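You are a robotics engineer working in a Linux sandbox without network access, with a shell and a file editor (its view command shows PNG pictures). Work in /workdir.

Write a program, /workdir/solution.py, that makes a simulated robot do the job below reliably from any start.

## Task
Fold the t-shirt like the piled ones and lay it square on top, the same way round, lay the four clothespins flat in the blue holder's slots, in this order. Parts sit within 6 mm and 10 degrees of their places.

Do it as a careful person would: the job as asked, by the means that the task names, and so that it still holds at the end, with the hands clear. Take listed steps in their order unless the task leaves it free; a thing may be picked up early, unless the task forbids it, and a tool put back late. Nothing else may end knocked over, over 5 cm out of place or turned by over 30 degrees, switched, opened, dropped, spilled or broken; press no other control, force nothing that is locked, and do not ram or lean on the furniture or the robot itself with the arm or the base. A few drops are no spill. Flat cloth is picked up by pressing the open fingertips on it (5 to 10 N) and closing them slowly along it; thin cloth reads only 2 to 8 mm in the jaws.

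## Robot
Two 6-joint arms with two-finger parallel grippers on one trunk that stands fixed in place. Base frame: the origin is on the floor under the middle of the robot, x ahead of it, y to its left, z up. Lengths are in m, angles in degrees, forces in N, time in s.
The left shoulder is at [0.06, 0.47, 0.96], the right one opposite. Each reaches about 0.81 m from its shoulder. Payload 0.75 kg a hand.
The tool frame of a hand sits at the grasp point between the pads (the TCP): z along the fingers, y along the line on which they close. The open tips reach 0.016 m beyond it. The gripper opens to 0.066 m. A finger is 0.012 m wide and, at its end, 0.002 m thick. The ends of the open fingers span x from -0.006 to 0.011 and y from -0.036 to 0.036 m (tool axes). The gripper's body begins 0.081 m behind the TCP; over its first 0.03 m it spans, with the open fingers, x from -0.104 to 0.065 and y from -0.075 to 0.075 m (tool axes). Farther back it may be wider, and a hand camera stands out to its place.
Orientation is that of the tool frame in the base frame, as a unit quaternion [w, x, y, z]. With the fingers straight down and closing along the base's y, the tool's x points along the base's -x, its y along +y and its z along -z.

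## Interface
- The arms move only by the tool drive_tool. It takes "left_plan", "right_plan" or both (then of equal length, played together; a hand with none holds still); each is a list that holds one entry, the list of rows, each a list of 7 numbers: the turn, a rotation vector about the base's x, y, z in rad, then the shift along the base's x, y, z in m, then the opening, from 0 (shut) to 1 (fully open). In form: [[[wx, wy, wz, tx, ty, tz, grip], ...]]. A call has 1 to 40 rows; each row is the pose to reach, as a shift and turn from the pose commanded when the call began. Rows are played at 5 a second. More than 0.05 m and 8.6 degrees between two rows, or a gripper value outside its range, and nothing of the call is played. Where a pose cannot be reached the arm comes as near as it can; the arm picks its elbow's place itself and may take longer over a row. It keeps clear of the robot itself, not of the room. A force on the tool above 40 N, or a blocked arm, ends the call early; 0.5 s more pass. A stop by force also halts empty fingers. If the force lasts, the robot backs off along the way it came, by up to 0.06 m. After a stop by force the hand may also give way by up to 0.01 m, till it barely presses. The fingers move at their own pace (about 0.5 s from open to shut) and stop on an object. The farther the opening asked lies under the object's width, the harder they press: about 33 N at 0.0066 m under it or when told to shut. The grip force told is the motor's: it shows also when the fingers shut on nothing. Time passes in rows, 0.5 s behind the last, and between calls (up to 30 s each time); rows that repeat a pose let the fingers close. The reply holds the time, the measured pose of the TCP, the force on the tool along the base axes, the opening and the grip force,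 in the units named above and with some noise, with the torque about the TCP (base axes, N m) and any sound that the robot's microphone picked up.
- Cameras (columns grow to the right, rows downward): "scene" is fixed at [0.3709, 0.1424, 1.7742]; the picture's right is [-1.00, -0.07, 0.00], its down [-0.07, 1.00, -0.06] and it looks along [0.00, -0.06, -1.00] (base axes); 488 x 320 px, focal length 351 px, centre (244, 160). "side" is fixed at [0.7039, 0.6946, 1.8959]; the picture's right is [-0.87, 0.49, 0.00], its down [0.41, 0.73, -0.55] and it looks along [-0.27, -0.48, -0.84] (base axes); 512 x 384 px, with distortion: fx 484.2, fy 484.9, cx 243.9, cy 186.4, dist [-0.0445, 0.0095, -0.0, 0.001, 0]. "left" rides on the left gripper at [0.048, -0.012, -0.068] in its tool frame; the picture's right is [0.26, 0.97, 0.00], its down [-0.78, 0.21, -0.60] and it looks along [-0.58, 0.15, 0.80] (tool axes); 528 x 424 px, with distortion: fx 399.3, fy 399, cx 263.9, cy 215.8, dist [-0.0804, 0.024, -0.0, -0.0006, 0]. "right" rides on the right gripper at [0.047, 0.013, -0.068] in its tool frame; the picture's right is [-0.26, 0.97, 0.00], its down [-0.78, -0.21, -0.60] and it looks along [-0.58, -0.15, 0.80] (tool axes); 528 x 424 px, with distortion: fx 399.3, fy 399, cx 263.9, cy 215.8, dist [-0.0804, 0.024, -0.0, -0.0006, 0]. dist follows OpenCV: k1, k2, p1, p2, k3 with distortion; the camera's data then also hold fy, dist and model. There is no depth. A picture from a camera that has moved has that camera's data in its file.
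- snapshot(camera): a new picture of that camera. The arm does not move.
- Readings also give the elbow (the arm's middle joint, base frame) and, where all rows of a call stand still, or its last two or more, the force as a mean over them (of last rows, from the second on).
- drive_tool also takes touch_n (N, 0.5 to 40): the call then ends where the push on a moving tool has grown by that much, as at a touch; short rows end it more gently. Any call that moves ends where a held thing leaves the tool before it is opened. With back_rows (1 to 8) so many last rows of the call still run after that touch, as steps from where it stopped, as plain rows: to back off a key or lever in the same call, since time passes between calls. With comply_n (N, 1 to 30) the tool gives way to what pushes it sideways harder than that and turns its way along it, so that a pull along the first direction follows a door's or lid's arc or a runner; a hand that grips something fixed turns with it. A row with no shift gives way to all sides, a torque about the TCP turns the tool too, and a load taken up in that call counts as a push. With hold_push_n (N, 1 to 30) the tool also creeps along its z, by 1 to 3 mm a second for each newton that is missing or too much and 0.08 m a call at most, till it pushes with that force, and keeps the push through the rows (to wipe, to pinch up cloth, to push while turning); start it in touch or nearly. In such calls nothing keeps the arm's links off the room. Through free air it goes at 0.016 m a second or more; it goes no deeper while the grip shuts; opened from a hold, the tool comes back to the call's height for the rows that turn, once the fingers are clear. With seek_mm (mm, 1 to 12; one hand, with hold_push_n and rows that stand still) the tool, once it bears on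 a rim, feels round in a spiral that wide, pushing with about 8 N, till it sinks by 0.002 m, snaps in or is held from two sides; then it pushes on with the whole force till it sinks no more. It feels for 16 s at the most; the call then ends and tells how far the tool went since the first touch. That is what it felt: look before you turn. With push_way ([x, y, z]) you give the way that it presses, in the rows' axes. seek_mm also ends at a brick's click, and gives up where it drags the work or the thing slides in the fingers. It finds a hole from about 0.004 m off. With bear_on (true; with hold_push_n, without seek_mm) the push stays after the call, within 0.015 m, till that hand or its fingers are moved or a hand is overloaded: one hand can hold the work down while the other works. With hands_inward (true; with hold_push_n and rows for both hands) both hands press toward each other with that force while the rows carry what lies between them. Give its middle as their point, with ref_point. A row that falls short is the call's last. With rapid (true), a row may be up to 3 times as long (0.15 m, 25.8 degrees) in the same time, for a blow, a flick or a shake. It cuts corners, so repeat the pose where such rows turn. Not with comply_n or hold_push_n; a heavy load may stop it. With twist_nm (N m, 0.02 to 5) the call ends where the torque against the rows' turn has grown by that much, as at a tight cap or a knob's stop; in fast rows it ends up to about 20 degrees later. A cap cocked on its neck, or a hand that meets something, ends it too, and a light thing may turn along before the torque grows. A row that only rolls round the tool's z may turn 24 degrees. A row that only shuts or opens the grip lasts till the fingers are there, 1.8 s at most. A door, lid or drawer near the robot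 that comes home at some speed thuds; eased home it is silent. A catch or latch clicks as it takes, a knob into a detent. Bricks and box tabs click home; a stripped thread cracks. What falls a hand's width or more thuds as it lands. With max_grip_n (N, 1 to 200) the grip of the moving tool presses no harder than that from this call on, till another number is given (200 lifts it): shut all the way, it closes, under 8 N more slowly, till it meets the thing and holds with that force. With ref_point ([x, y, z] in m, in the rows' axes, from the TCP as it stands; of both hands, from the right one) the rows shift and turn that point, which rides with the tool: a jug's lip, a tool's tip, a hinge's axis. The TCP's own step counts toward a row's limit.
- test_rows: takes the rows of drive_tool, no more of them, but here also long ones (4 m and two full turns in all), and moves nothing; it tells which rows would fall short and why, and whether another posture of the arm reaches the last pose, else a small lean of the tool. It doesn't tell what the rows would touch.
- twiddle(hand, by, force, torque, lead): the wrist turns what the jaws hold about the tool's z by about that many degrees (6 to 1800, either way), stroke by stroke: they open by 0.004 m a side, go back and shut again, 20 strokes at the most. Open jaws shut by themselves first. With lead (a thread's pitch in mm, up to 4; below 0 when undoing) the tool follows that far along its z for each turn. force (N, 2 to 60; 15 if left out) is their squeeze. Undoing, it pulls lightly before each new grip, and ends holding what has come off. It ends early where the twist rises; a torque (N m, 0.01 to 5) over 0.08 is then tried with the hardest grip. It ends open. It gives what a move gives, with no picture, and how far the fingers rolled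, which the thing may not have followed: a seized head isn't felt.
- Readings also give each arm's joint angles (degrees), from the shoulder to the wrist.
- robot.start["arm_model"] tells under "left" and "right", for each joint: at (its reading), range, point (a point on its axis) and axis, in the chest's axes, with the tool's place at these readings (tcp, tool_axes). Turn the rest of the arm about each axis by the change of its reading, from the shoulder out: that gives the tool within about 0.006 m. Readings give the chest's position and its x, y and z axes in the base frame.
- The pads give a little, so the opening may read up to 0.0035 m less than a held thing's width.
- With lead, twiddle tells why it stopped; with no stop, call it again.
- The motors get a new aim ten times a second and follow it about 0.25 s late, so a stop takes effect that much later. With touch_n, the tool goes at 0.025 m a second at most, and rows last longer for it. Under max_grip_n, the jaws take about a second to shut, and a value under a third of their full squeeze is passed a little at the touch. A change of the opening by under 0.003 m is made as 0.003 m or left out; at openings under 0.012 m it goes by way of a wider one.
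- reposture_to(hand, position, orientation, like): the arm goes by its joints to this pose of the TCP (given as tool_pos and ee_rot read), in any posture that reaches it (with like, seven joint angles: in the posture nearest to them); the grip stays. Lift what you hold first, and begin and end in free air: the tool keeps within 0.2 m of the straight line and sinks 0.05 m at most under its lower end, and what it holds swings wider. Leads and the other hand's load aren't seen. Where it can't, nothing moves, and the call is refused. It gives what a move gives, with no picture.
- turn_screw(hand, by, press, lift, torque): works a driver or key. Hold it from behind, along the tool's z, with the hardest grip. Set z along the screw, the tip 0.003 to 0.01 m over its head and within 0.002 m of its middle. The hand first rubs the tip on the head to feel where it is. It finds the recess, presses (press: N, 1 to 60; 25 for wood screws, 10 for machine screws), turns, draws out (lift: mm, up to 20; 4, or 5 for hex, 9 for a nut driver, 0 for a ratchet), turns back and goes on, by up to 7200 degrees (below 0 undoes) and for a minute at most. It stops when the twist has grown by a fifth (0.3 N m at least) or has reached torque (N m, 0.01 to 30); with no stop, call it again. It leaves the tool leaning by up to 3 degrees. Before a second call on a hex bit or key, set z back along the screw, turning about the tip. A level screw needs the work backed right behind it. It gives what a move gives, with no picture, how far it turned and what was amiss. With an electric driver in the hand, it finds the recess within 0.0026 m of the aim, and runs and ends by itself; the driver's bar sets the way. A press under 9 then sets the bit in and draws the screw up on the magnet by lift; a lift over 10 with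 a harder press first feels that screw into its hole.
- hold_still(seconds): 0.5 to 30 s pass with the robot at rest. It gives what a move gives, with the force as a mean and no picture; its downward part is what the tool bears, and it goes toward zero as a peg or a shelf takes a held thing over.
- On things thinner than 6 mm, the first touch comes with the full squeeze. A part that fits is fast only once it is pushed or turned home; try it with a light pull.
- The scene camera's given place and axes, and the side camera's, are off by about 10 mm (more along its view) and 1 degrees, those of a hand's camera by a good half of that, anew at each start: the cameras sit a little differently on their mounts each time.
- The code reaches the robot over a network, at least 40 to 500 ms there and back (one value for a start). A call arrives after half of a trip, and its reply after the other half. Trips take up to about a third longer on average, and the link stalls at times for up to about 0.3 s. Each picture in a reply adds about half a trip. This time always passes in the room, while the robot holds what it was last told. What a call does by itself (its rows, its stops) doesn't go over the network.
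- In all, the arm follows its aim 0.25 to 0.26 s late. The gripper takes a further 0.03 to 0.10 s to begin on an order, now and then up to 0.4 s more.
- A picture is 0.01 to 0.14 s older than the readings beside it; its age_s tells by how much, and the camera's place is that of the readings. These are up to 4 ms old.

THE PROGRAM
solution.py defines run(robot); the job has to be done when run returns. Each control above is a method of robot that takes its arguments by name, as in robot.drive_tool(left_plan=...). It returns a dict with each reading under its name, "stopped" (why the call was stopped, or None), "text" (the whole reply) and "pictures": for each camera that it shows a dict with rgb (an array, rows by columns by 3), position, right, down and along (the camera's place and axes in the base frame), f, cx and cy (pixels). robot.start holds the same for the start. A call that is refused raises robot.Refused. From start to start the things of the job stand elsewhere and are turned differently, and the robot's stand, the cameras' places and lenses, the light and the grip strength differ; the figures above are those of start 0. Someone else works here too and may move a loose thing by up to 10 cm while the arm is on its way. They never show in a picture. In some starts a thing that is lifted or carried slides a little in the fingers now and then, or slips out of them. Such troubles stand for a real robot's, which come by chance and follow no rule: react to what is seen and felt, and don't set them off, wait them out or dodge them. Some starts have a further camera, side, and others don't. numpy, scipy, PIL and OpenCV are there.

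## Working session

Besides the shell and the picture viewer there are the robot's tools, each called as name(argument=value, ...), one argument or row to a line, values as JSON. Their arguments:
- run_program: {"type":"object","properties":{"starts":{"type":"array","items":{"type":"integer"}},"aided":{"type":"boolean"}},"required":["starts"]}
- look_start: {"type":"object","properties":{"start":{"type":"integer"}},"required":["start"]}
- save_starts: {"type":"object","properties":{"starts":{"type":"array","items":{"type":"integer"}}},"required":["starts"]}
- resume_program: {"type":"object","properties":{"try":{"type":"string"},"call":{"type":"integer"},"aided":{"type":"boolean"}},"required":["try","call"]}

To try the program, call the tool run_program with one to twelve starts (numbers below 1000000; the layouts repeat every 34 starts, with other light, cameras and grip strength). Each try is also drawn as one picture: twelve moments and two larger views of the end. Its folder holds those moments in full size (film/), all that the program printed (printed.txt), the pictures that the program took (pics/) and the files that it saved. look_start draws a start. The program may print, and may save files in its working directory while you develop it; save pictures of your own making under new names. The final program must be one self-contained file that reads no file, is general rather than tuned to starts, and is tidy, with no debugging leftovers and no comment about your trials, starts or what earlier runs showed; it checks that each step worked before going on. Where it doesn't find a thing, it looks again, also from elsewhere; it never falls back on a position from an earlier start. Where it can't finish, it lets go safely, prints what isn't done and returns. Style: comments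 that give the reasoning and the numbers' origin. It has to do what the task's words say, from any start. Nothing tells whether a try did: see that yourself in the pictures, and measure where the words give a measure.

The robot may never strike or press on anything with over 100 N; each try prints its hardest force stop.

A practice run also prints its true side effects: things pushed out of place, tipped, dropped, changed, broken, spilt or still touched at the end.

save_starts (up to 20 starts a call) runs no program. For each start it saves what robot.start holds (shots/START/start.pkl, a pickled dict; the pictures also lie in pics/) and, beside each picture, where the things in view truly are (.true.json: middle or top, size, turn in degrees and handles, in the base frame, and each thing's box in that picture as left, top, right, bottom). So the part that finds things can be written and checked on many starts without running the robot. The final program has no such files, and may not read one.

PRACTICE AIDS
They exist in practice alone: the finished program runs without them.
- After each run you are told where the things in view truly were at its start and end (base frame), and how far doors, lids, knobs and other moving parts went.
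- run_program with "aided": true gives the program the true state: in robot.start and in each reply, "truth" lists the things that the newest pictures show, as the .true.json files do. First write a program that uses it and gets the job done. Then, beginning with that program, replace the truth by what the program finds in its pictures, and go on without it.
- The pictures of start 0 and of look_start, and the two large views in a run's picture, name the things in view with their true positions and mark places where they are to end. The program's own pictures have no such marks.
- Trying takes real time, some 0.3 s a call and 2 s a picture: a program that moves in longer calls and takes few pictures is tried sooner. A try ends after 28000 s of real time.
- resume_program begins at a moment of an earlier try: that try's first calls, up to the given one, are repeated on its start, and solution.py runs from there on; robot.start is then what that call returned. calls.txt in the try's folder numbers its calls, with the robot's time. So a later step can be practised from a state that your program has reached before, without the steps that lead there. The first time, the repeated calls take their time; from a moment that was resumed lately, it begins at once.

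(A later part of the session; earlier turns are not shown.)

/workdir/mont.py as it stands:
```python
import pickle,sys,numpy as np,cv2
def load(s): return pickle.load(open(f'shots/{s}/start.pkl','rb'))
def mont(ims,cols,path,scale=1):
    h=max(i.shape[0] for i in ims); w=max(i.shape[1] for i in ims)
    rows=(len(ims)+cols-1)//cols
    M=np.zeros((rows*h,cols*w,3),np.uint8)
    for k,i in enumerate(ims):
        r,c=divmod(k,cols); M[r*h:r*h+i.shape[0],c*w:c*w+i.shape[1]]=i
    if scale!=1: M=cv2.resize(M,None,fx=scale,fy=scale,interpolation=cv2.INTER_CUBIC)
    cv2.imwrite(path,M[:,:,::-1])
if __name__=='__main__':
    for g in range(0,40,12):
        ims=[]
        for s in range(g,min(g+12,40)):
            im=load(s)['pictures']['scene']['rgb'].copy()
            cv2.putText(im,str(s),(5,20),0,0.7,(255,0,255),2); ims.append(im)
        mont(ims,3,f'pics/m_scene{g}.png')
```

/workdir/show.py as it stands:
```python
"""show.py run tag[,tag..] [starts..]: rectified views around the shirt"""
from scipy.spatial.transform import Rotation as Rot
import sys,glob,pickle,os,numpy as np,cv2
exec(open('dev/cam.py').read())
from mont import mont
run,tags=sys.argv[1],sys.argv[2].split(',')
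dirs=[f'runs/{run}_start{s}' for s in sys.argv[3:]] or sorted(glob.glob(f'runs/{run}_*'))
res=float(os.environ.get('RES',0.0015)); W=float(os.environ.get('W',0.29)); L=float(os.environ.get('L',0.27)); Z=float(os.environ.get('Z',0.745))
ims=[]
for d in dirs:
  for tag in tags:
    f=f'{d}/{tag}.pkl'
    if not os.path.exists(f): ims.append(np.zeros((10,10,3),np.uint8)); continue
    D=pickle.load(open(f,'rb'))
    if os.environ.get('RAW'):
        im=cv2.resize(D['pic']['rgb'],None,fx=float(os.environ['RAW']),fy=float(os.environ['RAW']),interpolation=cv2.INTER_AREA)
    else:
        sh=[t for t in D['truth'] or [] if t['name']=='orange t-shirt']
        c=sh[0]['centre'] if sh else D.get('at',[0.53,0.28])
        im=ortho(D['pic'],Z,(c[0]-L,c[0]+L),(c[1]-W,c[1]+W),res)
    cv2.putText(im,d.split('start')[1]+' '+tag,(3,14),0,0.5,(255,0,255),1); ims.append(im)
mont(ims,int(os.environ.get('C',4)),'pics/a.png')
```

run_program(
  starts=[2,3,4,7,8,9,14,18,19,24,25,30],
  aided=true,
)

```text
start 2: the program ran to its end; ended at 423 s after 230 calls; force stops 0; side effects: none; picture: runs/024_start2/film.png
truly, at the start (base frame, m): orange t-shirt middle [0.568, 0.251, 0.742], its own corners (two of the hem, then the upper outer ends) [[0.337, 0.084, 0.742], [0.337, 0.417, 0.742], [0.683, 0.503, 0.743], [0.683, -0.002, 0.743]], the middle of its top edge [0.771, 0.251, 0.742], 100% lying open; blue holder middle [0.438, -0.229, 0.746], turned 90.0 degrees; clothespin middle [0.355, -0.104, 0.748], turned 86.0 degrees; clothespin middle [0.433, 0.002, 0.748], turned 1.0 degrees; clothespin middle [0.422, -0.072, 0.748], turned 112.0 degrees; clothespin middle [0.49, -0.103, 0.748], turned -110.0 degrees; folded orange t-shirt middle [0.66, -0.131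, 0.771], turned -93.0 degrees; folded orange t-shirt middle [0.67, -0.131, 0.75], turned -95.0 degrees
truly, at the end (base frame, m): orange t-shirt middle [0.632, -0.1, 0.799], its own corners (two of the hem, then the upper outer ends) [[0.733, -0.019, 0.782], [0.663, -0.157, 0.79], [0.664, -0.089, 0.807], [0.633, -0.142, 0.797]], the middle of its top edge [0.725, -0.108, 0.783], 26% lying open; blue holder middle [0.438, -0.229, 0.746], turned 90.0 degrees; clothespin middle [0.355, -0.104, 0.748], turned 86.0 degrees; clothespin middle [0.549, -0.281, 0.748], turned -1.0 degrees; clothespin middle [0.422, -0.072, 0.748], turned 112.0 degrees; clothespin middle [0.344, -0.023, 0.748], turned 180.0 degrees; folded orange t-shirt middle [0.647, -0.111, 0.771], turned -77.0 degrees; folded orange t-shirt middle [0.652, -0.101, 0.75], turned -89.0 degrees

start 3: the program ran to its end; ended at 470 s after 238 calls; force stops 0; side effects: ps tee is still touched; picture: runs/024_start3/film.png
truly, at the start (base frame, m): orange t-shirt middle [0.529, 0.22, 0.742], its own corners (two of the hem, then the upper outer ends) [[0.301, 0.049, 0.742], [0.294, 0.382, 0.742], [0.639, 0.475, 0.743], [0.649, -0.03, 0.743]], the middle of its top edge [0.732, 0.224, 0.742], 100% lying open; blue holder middle [0.382, -0.278, 0.746], turned -179.0 degrees; clothespin middle [0.299, -0.152, 0.748], turned 86.0 degrees; clothespin middle [0.26, -0.214, 0.748], turned 98.0 degrees; clothespin middle [0.332, -0.046, 0.748], turned -66.0 degrees; clothespin middle [0.418, -0.129, 0.748], turned 59.0 degrees; folded orange t-shirt middle [0.617, -0.207, 0.771], turned -73.0 degrees; folded orange t-shirt middle [0.627, -0.196, 0.75], turned -76.0 degrees
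truly, at the end (base frame, m): orange t-shirt middle [0.605, -0.223, 0.799], its own corners (two of the hem, then the upper outer ends) [[0.656, -0.165, 0.793], [0.694, -0.242, 0.791], [0.629, -0.156, 0.798], [0.625, -0.249, 0.795]], the middle of its top edge [0.697, -0.188, 0.788], 22% lying open; blue holder middle [0.382, -0.278, 0.746], turned -179.0 degrees; clothespin middle [0.299, -0.152, 0.748], turned 86.0 degrees; clothespin middle [0.26, -0.214, 0.748], turned 98.0 degrees; clothespin middle [0.332, -0.046, 0.748], turned -66.0 degrees; clothespin middle [0.361, -0.148, 0.748], turned 90.0 degrees; folded orange t-shirt middle [0.608, -0.19, 0.771], turned -75.0 degrees; folded orange t-shirt middle [0.62, -0.18, 0.75], turned -77.0 degrees; mustard pot middle [0.347, 0.579, 0.757], turned 90.0 degrees; pepper pot middle [0.307, 0.634, 0.768], turned 90.0 degrees; salt pot middle [0.382, 0.634, 0.768], turned 90.0 degrees; egg spoon middle [0.345, 0.685, 0.748], turned -88.0 degrees; egg spoon middle [0.345, 0.734, 0.748], turned -92.0 degrees

start 4: the program ran to its end; ended at 506 s after 258 calls; force stops 0; side effects: none; picture: runs/024_start4/film.png
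truly, at the start (base frame, m): orange t-shirt middle [0.58, 0.223, 0.742], its own corners (two of the hem, then the upper outer ends) [[0.338, 0.072, 0.742], [0.36, 0.404, 0.742], [0.711, 0.467, 0.743], [0.678, -0.037, 0.743]], the middle of its top edge [0.782, 0.209, 0.742], 100% lying open; blue holder middle [0.375, -0.303, 0.746], turned -95.0 degrees; clothespin middle [0.343, -0.095, 0.748], turned 103.0 degrees; clothespin middle [0.403, -0.045, 0.748], turned -66.0 degrees; clothespin middle [0.42, -0.161, 0.748], turned -99.0 degrees; clothespin middle [0.466, -0.215, 0.748], turned -87.0 degrees; folded orange t-shirt middle [0.614, -0.224, 0.771], turned -90.0 degrees; folded orange t-shirt middle [0.624, -0.221, 0.75], turned -92.0 degrees
truly, at the end (base frame, m): orange t-shirt middle [0.614, -0.218, 0.792], its own corners (two of the hem, then the upper outer ends) [[0.664, -0.087, 0.783], [0.609, -0.209, 0.788], [0.674, -0.292, 0.77], [0.578, -0.211, 0.792]], the middle of its top edge [0.707, -0.286, 0.752], 24% lying open; blue holder middle [0.375, -0.303, 0.746], turned -95.0 degrees; clothespin middle [0.343, -0.095, 0.748], turned 103.0 degrees; clothespin middle [0.33, -0.162, 0.748], turned 180.0 degrees; clothespin middle [0.325, -0.199, 0.748], turned 180.0 degrees; clothespin middle [0.483, -0.359, 0.748], turned -180.0 degrees; folded orange t-shirt middle [0.585, -0.175, 0.771], turned -82.0 degrees; mustard pot middle [0.397, 0.579, 0.757], turned 90.0 degrees; pepper pot middle [0.357, 0.634, 0.768], turned 90.0 degrees; folded orange t-shirt middle [0.612, -0.186, 0.75], turned -88.0 degrees; salt pot middle [0.432, 0.634, 0.768], turned 90.0 degrees; egg spoon middle [0.395, 0.685, 0.748], turned -88.0 degrees; egg spoon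 middle [0.395, 0.734, 0.748], turned -92.0 degrees; egg cup middle [0.359, 0.797, 0.758], turned 90.0 degrees; egg cup middle [0.431, 0.797, 0.758], turned 90.0 degrees

start 7: the program ran to its end; ended at 420 s after 201 calls; force stops 0; side effects: ps pile was pushed out of place; picture: runs/024_start7/film.png
truly, at the start (base frame, m): orange t-shirt middle [0.591, 0.224, 0.742], its own corners (two of the hem, then the upper outer ends) [[0.344, 0.081, 0.742], [0.377, 0.413, 0.742], [0.73, 0.464, 0.743], [0.681, -0.038, 0.743]], the middle of its top edge [0.793, 0.205, 0.742], 100% lying open; blue holder middle [0.397, -0.291, 0.746], turned -90.0 degrees; clothespin middle [0.339, -0.139, 0.748], turned -91.0 degrees; clothespin middle [0.411, -0.025, 0.748], turned -121.0 degrees; clothespin middle [0.502, -0.282, 0.748], turned -96.0 degrees; clothespin middle [0.492, -0.131, 0.748], turned -128.0 degrees; folded orange t-shirt middle [0.732, -0.201, 0.771], turned -84.0 degrees
truly, at the end (base frame, m): orange t-shirt middle [0.645, -0.123, 0.789], its own corners (two of the hem, then the upper outer ends) [[0.643, -0.02, 0.783], [0.568, -0.098, 0.787], [0.718, -0.155, 0.749], [0.663, -0.175, 0.779]], the middle of its top edge [0.727, -0.174, 0.754], 27% lying open; blue holder middle [0.397, -0.291, 0.746], turned -90.0 degrees; clothespin middle [0.339, -0.139, 0.748], turned -91.0 degrees; clothespin middle [0.411, -0.025, 0.748], turned -121.0 degrees; clothespin middle [0.502, -0.282, 0.748], turned -96.0 degrees; clothespin middle [0.388, -0.142, 0.748], turned -89.0 degrees; folded orange t-shirt middle [0.581, -0.085, 0.771], turned -84.0 degrees; folded orange t-shirt middle [0.598, -0.08, 0.75], turned -87.0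 degrees; mustard pot middle [0.397, 0.579, 0.757], turned 90.0 degrees; pepper pot middle [0.357, 0.634, 0.768], turned 90.0 degrees; salt pot middle [0.432, 0.634, 0.768], turned 90.0 degrees; egg spoon middle [0.395, 0.685, 0.748], turned -88.0 degrees; egg spoon middle [0.395, 0.734, 0.748], turned -92.0 degrees; egg cup middle [0.359, 0.797, 0.758], turned 90.0 degrees; egg cup middle [0.431, 0.797, 0.758], turned 90.0 degrees

start 8: the program ran to its end; ended at 472 s after 229 calls; force stops 0; side effects: ps tee is still touched; picture: runs/024_start8/film.png
truly, at the start (base frame, m): orange t-shirt middle [0.529, 0.226, 0.742], its own corners (two of the hem, then the upper outer ends) [[0.289, 0.071, 0.742], [0.306, 0.404, 0.742], [0.656, 0.472, 0.743], [0.631, -0.032, 0.743]], the middle of its top edge [0.732, 0.216, 0.742], 100% lying open; blue holder middle [0.374, -0.328, 0.746], turned 3.0 degrees; clothespin middle [0.285, -0.097, 0.748], turned -122.0 degrees; clothespin middle [0.346, -0.082, 0.748], turned -99.0 degrees; clothespin middle [0.37, -0.189, 0.748], turned 106.0 degrees; clothespin middle [0.428, -0.154, 0.748], turned -96.0 degrees; folded orange t-shirt middle [0.666, -0.239, 0.771], turned -80.0 degrees; folded orange t-shirt middle [0.677, -0.228, 0.75], turned -83.0 degrees
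truly, at the end (base frame, m): orange t-shirt middle [0.634, -0.212, 0.799], its own corners (two of the hem, then the upper outer ends) [[0.73, -0.129, 0.783], [0.632, -0.239, 0.787], [0.671, -0.225, 0.797], [0.611, -0.243, 0.795]], the middle of its top edge [0.727, -0.221, 0.783], 25% lying open; blue holder middle [0.374, -0.328, 0.746], turned 3.0 degrees; clothespin middle [0.285, -0.097, 0.748], turned -122.0 degrees; clothespin middle [0.346, -0.082, 0.748], turned -99.0 degrees; clothespin middle [0.37, -0.189, 0.748], turned 106.0 degrees; clothespin middle [0.334, -0.212, 0.748], turned -90.0 degrees; folded orange t-shirt middle [0.639, -0.207, 0.771], turned -84.0 degrees; folded orange t-shirt middle [0.668, -0.215, 0.75], turned -86.0 degrees; mustard pot middle [0.347, 0.579, 0.757], turned 90.0 degrees; pepper pot middle [0.307, 0.634, 0.768], turned 90.0 degrees; salt pot middle [0.382, 0.634, 0.768], turned 90.0 degrees; egg spoon middle [0.344, 0.686, 0.748], turned -88.0 degrees; egg spoon middle [0.344, 0.734, 0.748], turned -92.0 degrees

start 9: the program ran to its end; ended at 455 s after 229 calls; force stops 0; side effects: none; picture: runs/024_start9/film.png
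truly, at the start (base frame, m): orange t-shirt middle [0.452, 0.281, 0.742], its own corners (two of the hem, then the upper outer ends) [[0.214, 0.124, 0.742], [0.228, 0.457, 0.742], [0.577, 0.528, 0.743], [0.556, 0.024, 0.743]], the middle of its top edge [0.655, 0.273, 0.742], 100% lying open; blue holder middle [0.286, -0.257, 0.746], turned -179.0 degrees; clothespin middle [0.271, 0.03, 0.748], turned 84.0 degrees; clothespin middle [0.253, -0.106, 0.748], turned -101.0 degrees; clothespin middle [0.33, -0.106, 0.748], turned 127.0 degrees; clothespin middle [0.439, 0.002, 0.748], turned 161.0 degrees; folded orange t-shirt middle [0.508, -0.198, 0.771], turned -87.0 degrees; folded orange t-shirt middle [0.519, -0.192, 0.75], turned -89.0 degrees
truly, at the end (base frame, m): orange t-shirt middle [0.48, -0.184, 0.8], its own corners (two of the hem, then the upper outer ends) [[0.592, -0.129, 0.783], [0.489, -0.259, 0.793], [0.519, -0.164, 0.805], [0.468, -0.231, 0.809]], the middle of its top edge [0.577, -0.196, 0.783], 24% lying open; blue holder middle [0.286, -0.257, 0.746], turned -179.0 degrees; clothespin middle [0.258, -0.029, 0.748], turned 0.0 degrees; clothespin middle [0.253, -0.106, 0.748], turned -101.0 degrees; clothespin middle [0.298, -0.087, 0.748], turned 91.0 degrees; clothespin middle [0.439, 0.002, 0.748], turned 161.0 degrees; folded orange t-shirt middle [0.501, -0.19, 0.771], turned -86.0 degrees; folded orange t-shirt middle [0.513, -0.183, 0.75], turned -89.0 degrees

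start 14: the program ran to its end; ended at 439 s after 246 calls; force stops 0; side effects: none; picture: runs/024_start14/film.png
truly, at the start (base frame, m): orange t-shirt middle [0.564, 0.273, 0.742], its own corners (two of the hem, then the upper outer ends) [[0.327, 0.114, 0.742], [0.338, 0.447, 0.742], [0.687, 0.522, 0.743], [0.671, 0.017, 0.743]], the middle of its top edge [0.767, 0.267, 0.742], 100% lying open; blue holder middle [0.413, -0.245, 0.746], turned -123.0 degrees; clothespin middle [0.351, -0.078, 0.748], turned 95.0 degrees; clothespin middle [0.399, -0.089, 0.748], turned -82.0 degrees; clothespin middle [0.445, -0.081, 0.748], turned 91.0 degrees; clothespin middle [0.537, 0.023, 0.748], turned -107.0 degrees; folded orange t-shirt middle [0.653, -0.185, 0.771], turned -95.0 degrees
truly, at the end (base frame, m): orange t-shirt middle [0.63, -0.15, 0.796], its own corners (two of the hem, then the upper outer ends) [[0.736, -0.089, 0.789], [0.66, -0.202, 0.785], [0.646, -0.163, 0.803], [0.621, -0.194, 0.792]], the middle of its top edge [0.73, -0.179, 0.783], 27% lying open; blue holder middle [0.413, -0.245, 0.746], turned -123.0 degrees; clothespin middle [0.351, -0.078, 0.748], turned 95.0 degrees; clothespin middle [0.399, -0.089, 0.748], turned -82.0 degrees; clothespin middle [0.496, -0.312, 0.748], turned 0.0 degrees; clothespin middle [0.349, -0.171, 0.748], turned -91.0 degrees; folded orange t-shirt middle [0.641, -0.168, 0.771], turned -96.0 degrees; folded orange t-shirt middle [0.654, -0.174, 0.75], turned -99.0 degrees; mustard pot middle [0.397, 0.629, 0.757], turned 90.0 degrees; pepper pot middle [0.357, 0.684, 0.768], turned 90.0 degrees; salt pot middle [0.432, 0.684, 0.768], turned 90.0 degrees

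start 18: the program ran to its end; ended at 450 s after 246 calls; force stops 0; side effects: ps tee is still touched; picture: runs/024_start18/film.png
truly, at the start (base frame, m): orange t-shirt middle [0.47, 0.326, 0.742], its own corners (two of the hem, then the upper outer ends) [[0.23, 0.172, 0.742], [0.248, 0.505, 0.742], [0.599, 0.571, 0.743], [0.571, 0.068, 0.743]], the middle of its top edge [0.672, 0.315, 0.742], 100% lying open; blue holder middle [0.283, -0.195, 0.746], turned -92.0 degrees; clothespin middle [0.401, -0.199, 0.748], turned -113.0 degrees; clothespin middle [0.281, 0.02, 0.748], turned -68.0 degrees; clothespin middle [0.348, -0.021, 0.748], turned 95.0 degrees; clothespin middle [0.399, 0.018, 0.748], turned -74.0 degrees; folded orange t-shirt middle [0.584, -0.099, 0.771], turned -115.0 degrees; folded orange t-shirt middle [0.593, -0.094, 0.75], turned -117.0 degrees
truly, at the end (base frame, m): orange t-shirt middle [0.566, -0.089, 0.796], its own corners (two of the hem, then the upper outer ends) [[0.656, -0.115, 0.791], [0.61, -0.172, 0.787], [0.62, -0.075, 0.809], [0.564, -0.152, 0.796]], the middle of its top edge [0.638, -0.141, 0.794], 24% lying open; blue holder middle [0.283, -0.195, 0.746], turned -92.0 degrees; clothespin middle [0.401, -0.199, 0.748], turned -113.0 degrees; clothespin middle [0.45, -0.237, 0.748], turned 180.0 degrees; clothespin middle [0.348, -0.021, 0.748], turned 95.0 degrees; clothespin middle [0.291, -0.072, 0.748], turned -91.0 degrees; folded orange t-shirt middle [0.569, -0.092, 0.771], turned -116.0 degrees; folded orange t-shirt middle [0.58, -0.089, 0.75], turned -120.0 degrees

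start 19: the program ran to its end; ended at 422 s after 247 calls; force stops 0; side effects: ps pile was pushed out of place; ps tee is still touched; picture: runs/024_start19/film.png
truly, at the start (base frame, m): orange t-shirt middle [0.6, 0.253, 0.742], its own corners (two of the hem, then the upper outer ends) [[0.363, 0.094, 0.742], [0.374, 0.427, 0.742], [0.723, 0.501, 0.743], [0.707, -0.003, 0.743]], the middle of its top edge [0.803, 0.246, 0.742], 100% lying open; blue holder middle [0.422, -0.239, 0.746], turned 174.0 degrees; clothespin middle [0.353, -0.036, 0.748], turned 86.0 degrees; clothespin middle [0.393, -0.117, 0.748], turned -94.0 degrees; clothespin middle [0.451, -0.062, 0.748], turned 96.0 degrees; clothespin middle [0.524, 0.023, 0.748], turned -106.0 degrees; folded orange t-shirt middle [0.689, -0.172, 0.771], turned -67.0 degrees
truly, at the end (base frame, m): orange t-shirt middle [0.647, -0.148, 0.798], its own corners (two of the hem, then the upper outer ends) [[0.707, -0.043, 0.783], [0.649, -0.163, 0.793], [0.706, -0.142, 0.787], [0.634, -0.169, 0.802]], the middle of its top edge [0.772, -0.159, 0.783], 25% lying open; blue holder middle [0.422, -0.239, 0.746], turned 174.0 degrees; clothespin middle [0.353, -0.036, 0.748], turned 86.0 degrees; clothespin middle [0.393, -0.117, 0.748], turned -94.0 degrees; clothespin middle [0.436, -0.136, 0.748], turned 90.0 degrees; clothespin middle [0.414, -0.023, 0.748], turned -90.0 degrees; folded orange t-shirt middle [0.649, -0.135, 0.771], turned -65.0 degrees; folded orange t-shirt middle [0.657, -0.13, 0.75], turned -68.0 degrees

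start 24: the program ran to its end; ended at 414 s after 237 calls; force stops 0; side effects: ps tee is still touched; picture: runs/024_start24/film.png
truly, at the start (base frame, m): orange t-shirt middle [0.503, 0.28, 0.742], its own corners (two of the hem, then the upper outer ends) [[0.286, 0.094, 0.742], [0.258, 0.426, 0.742], [0.596, 0.541, 0.743], [0.639, 0.038, 0.743]], the middle of its top edge [0.705, 0.297, 0.742], 100% lying open; blue holder middle [0.308, -0.233, 0.746], turned 22.0 degrees; clothespin middle [0.234, -0.026, 0.748], turned 75.0 degrees; clothespin middle [0.293, -0.071, 0.748], turned -89.0 degrees; clothespin middle [0.37, -0.014, 0.748], turned 102.0 degrees; clothespin middle [0.503, -0.037, 0.748], turned 16.0 degrees; folded orange t-shirt middle [0.527, -0.201, 0.771], turned -86.0 degrees; folded orange t-shirt middle [0.54, -0.195, 0.75], turned -88.0 degrees
truly, at the end (base frame, m): orange t-shirt middle [0.493, -0.152, 0.8], its own corners (two of the hem, then the upper outer ends) [[0.582, -0.082, 0.783], [0.497, -0.168, 0.786], [0.512, -0.179, 0.785], [0.488, -0.162, 0.804]], the middle of its top edge [0.597, -0.191, 0.783], 26% lying open; blue holder middle [0.308, -0.233, 0.746], turned 22.0 degrees; clothespin middle [0.234, -0.026, 0.748], turned 75.0 degrees; clothespin middle [0.293, -0.071, 0.748], turned -89.0 degrees; clothespin middle [0.271, -0.143, 0.748], turned -1.0 degrees; clothespin middle [0.452, -0.009, 0.748], turned 3.0 degrees; folded orange t-shirt middle [0.51, -0.149, 0.771], turned -86.0 degrees; folded orange t-shirt middle [0.524, -0.148, 0.75], turned -88.0 degrees; mustard pot middle [0.297, 0.629, 0.757], turned 90.0 degrees

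start 25: the program ran to its end; ended at 529 s after 248 calls; force stops 0; side effects: ps tee is still touched; picture: runs/024_start25/film.png
truly, at the start (base frame, m): orange t-shirt middle [0.518, 0.201, 0.742], its own corners (two of the hem, then the upper outer ends) [[0.287, 0.034, 0.742], [0.286, 0.367, 0.742], [0.633, 0.453, 0.743], [0.633, -0.052, 0.743]], the middle of its top edge [0.721, 0.201, 0.742], 100% lying open; blue holder middle [0.36, -0.295, 0.746], turned -93.0 degrees; clothespin middle [0.31, -0.116, 0.748], turned 73.0 degrees; clothespin middle [0.357, -0.111, 0.748], turned -92.0 degrees; clothespin middle [0.467, -0.176, 0.748], turned 113.0 degrees; clothespin middle [0.398, -0.019, 0.748], turned -155.0 degrees; folded orange t-shirt middle [0.655, -0.235, 0.771], turned -89.0 degrees; folded orange t-shirt middle [0.665, -0.231, 0.75], turned -92.0 degrees
truly, at the end (base frame, m): orange t-shirt middle [0.623, -0.211, 0.8], its own corners (two of the hem, then the upper outer ends) [[0.733, -0.16, 0.783], [0.628, -0.241, 0.793], [0.661, -0.22, 0.808], [0.599, -0.25, 0.798]], the middle of its top edge [0.725, -0.228, 0.783], 25% lying open; blue holder middle [0.36, -0.295, 0.746], turned -93.0 degrees; clothespin middle [0.31, -0.116, 0.748], turned 73.0 degrees; clothespin middle [0.357, -0.111, 0.748], turned -92.0 degrees; clothespin middle [0.43, -0.169, 0.748], turned 93.0 degrees; clothespin middle [0.398, -0.019, 0.748], turned -155.0 degrees; folded orange t-shirt middle [0.635, -0.206, 0.771], turned -88.0 degrees; folded orange t-shirt middle [0.644, -0.201, 0.75], turned -91.0 degrees; mustard pot middle [0.347, 0.579, 0.757], turned 90.0 degrees; pepper pot middle [0.307, 0.634, 0.768],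 turned 90.0 degrees; salt pot middle [0.382, 0.634, 0.768], turned 90.0 degrees; egg spoon middle [0.344, 0.686, 0.748], turned -88.0 degrees

start 30: the program ran to its end; ended at 382 s after 223 calls; force stops 0; side effects: none; picture: runs/024_start30/film.png
truly, at the start (base frame, m): orange t-shirt middle [0.497, 0.295, 0.742], its own corners (two of the hem, then the upper outer ends) [[0.271, 0.121, 0.742], [0.26, 0.454, 0.742], [0.603, 0.552, 0.743], [0.621, 0.047, 0.743]], the middle of its top edge [0.7, 0.303, 0.742], 100% lying open; blue holder middle [0.283, -0.248, 0.746], turned 13.0 degrees; clothespin middle [0.373, -0.021, 0.748], turned 61.0 degrees; clothespin middle [0.281, -0.11, 0.748], turned -83.0 degrees; clothespin middle [0.265, -0.026, 0.748], turned 180.0 degrees; clothespin middle [0.377, -0.097, 0.748], turned 11.0 degrees; folded orange t-shirt middle [0.59, -0.137, 0.771], turned -105.0 degrees; folded orange t-shirt middle [0.599, -0.137, 0.75], turned -108.0 degrees
truly, at the end (base frame, m): orange t-shirt middle [0.572, -0.104, 0.8], its own corners (two of the hem, then the upper outer ends) [[0.685, -0.094, 0.786], [0.575, -0.126, 0.787], [0.596, -0.126, 0.817], [0.573, -0.132, 0.8]], the middle of its top edge [0.654, -0.143, 0.783], 24% lying open; blue holder middle [0.283, -0.248, 0.746], turned 13.0 degrees; clothespin middle [0.373, -0.021, 0.748], turned 61.0 degrees; clothespin middle [0.281, -0.11, 0.748], turned -83.0 degrees; clothespin middle [0.265, -0.026, 0.748], turned 180.0 degrees; clothespin middle [0.327, -0.124, 0.748], turned 90.0 degrees; folded orange t-shirt middle [0.577, -0.123, 0.771], turned -105.0 degrees; folded orange t-shirt middle [0.588, -0.123, 0.75], turned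 -108.0 degrees
```

```bash
cd /workdir; C=6 RES=0.0016 W=0.16 L=0.16 Z=0.78 python3 show.py 024 T0,Y0,E0 2 3 4 7 8 9 14 18 19 24 25 30; for s in 2 3 4 7 8 9 14 18 19 24 25 30; do echo "-- $s"; sed -n '/== H/,$p' runs/024_start$s/log.txt | grep -E '^pile|>> end|SHORT.*(row|orce|block)|False|UNF|Err' | sed 's/np.float64//g' | cut -c1-150; done
```

```text
-- 2
pile (11.6, -4.4, (12.1)) (-1.2, 3.6, (-3.8))
>> end [(96, 87, 42), (12, -43, 50), (20, 25, 67), (-16, -24, 57), (79, 0, 43)] 0.26 91
pile (-12.7, 20.1, (15.9))
-- 3
pile (8.5, -6.5, (-0.6)) (5.4, 1.7, (1.2))
>> end [(46, 37, 53), (62, -49, 51), (23, 53, 57), (-6, -34, 59), (78, 2, 46)] 0.23 85
pile (-5.7, 24.0, (-1.8))
-- 4
pile (11.8, -9.9, (7.5)) (4.8, -0.6, (0.2))
>> end [(-24, 135, 43), (2, 4, 48), (103, -26, 30), (-22, -16, 52), (126, -2, 12)] 0.24 107
pile (-30.6, 47.5, (7.3))
-- 7
pile (3.1, -6.2, (0.3)) (0.5, 1.2, (-0.2))
>> end [(-190, 86, 43), (-203, -21, 47), (-49, 23, 9), (-81, -26, 39), (-30, 13, 14)] 0.27 114
pile (-136.6, 131.6, (0.5))
-- 8
pile (7.3, -12.6, (-3.8)) (2.3, -4.1, (-0.2))
>> end [(53, 114, 43), (-36, -2, 47), (-4, 18, 58), (-57, -8, 56), (56, 22, 43)] 0.25 97
pile (-23.9, 35.9, (-3.6))
-- 9
pile (5.5, -6.5, (0.6)) (1.8, 0.5, (-0.3))
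>> end [(92, 52, 43), (-17, -73, 53), (17, 21, 65), (-37, -44, 69), (74, -14, 43)] 0.24 89
pile (-7.6, 8.4, (0.9))
-- 14
pile (9.2, -4.1, (-1.1)) (0.7, 2.7, (0.1))
>> end [(76, 97, 49), (23, -28, 45), (2, 8, 63), (-17, -28, 52), (87, 8, 43)] 0.27 86
pile (-14.9, 15.4, (-1.2))
-- 18
pile (6.8, -1.0, (0.7)) (1.4, 3.1, (0.1))
>> end [(62, 13, 51), (48, -56, 47), (10, 34, 70), (-2, -62, 56), (59, -17, 54)] 0.24 82
pile (-24.6, -5.6, (-1.4))
-- 19
pile (3.5, -9.2, (1.3)) (0.7, 0.8, (0.3))
>> end [(35, 124, 43), (-39, 14, 53), (16, 30, 46), (-53, 9, 63), (80, 6, 43)] 0.25 115
pile (-22.5, 48.2, (2.0))
-- 24
pile (6.5, -7.4, (0.7)) (-0.4, -1.7, (0.4))
>> end [(49, 123, 43), (-31, 33, 46), (-16, 24, 44), (-41, 38, 64), (71, 15, 43)] 0.26 110
pile (-13.1, 54.4, (0.3))
-- 25
pile (9.8, -2.0, (1.4)) (1.2, 3.3, (0.5))
>> end [(70, 80, 43), (-27, -11, 53), (0, 16, 64), (-55, -22, 58), (67, 13, 43)] 0.25 100
pile (-20.1, 26.9, (0.9))
-- 30
pile (8.7, -2.7, (0.8)) (-1.6, -0.1, (-0.4))
>> end [(95, 60, 46), (0, -3, 47), (20, 3, 77), (0, -10, 60), (80, 4, 43)] 0.24 87
pile (-13.3, 11.8, (0.2))
```

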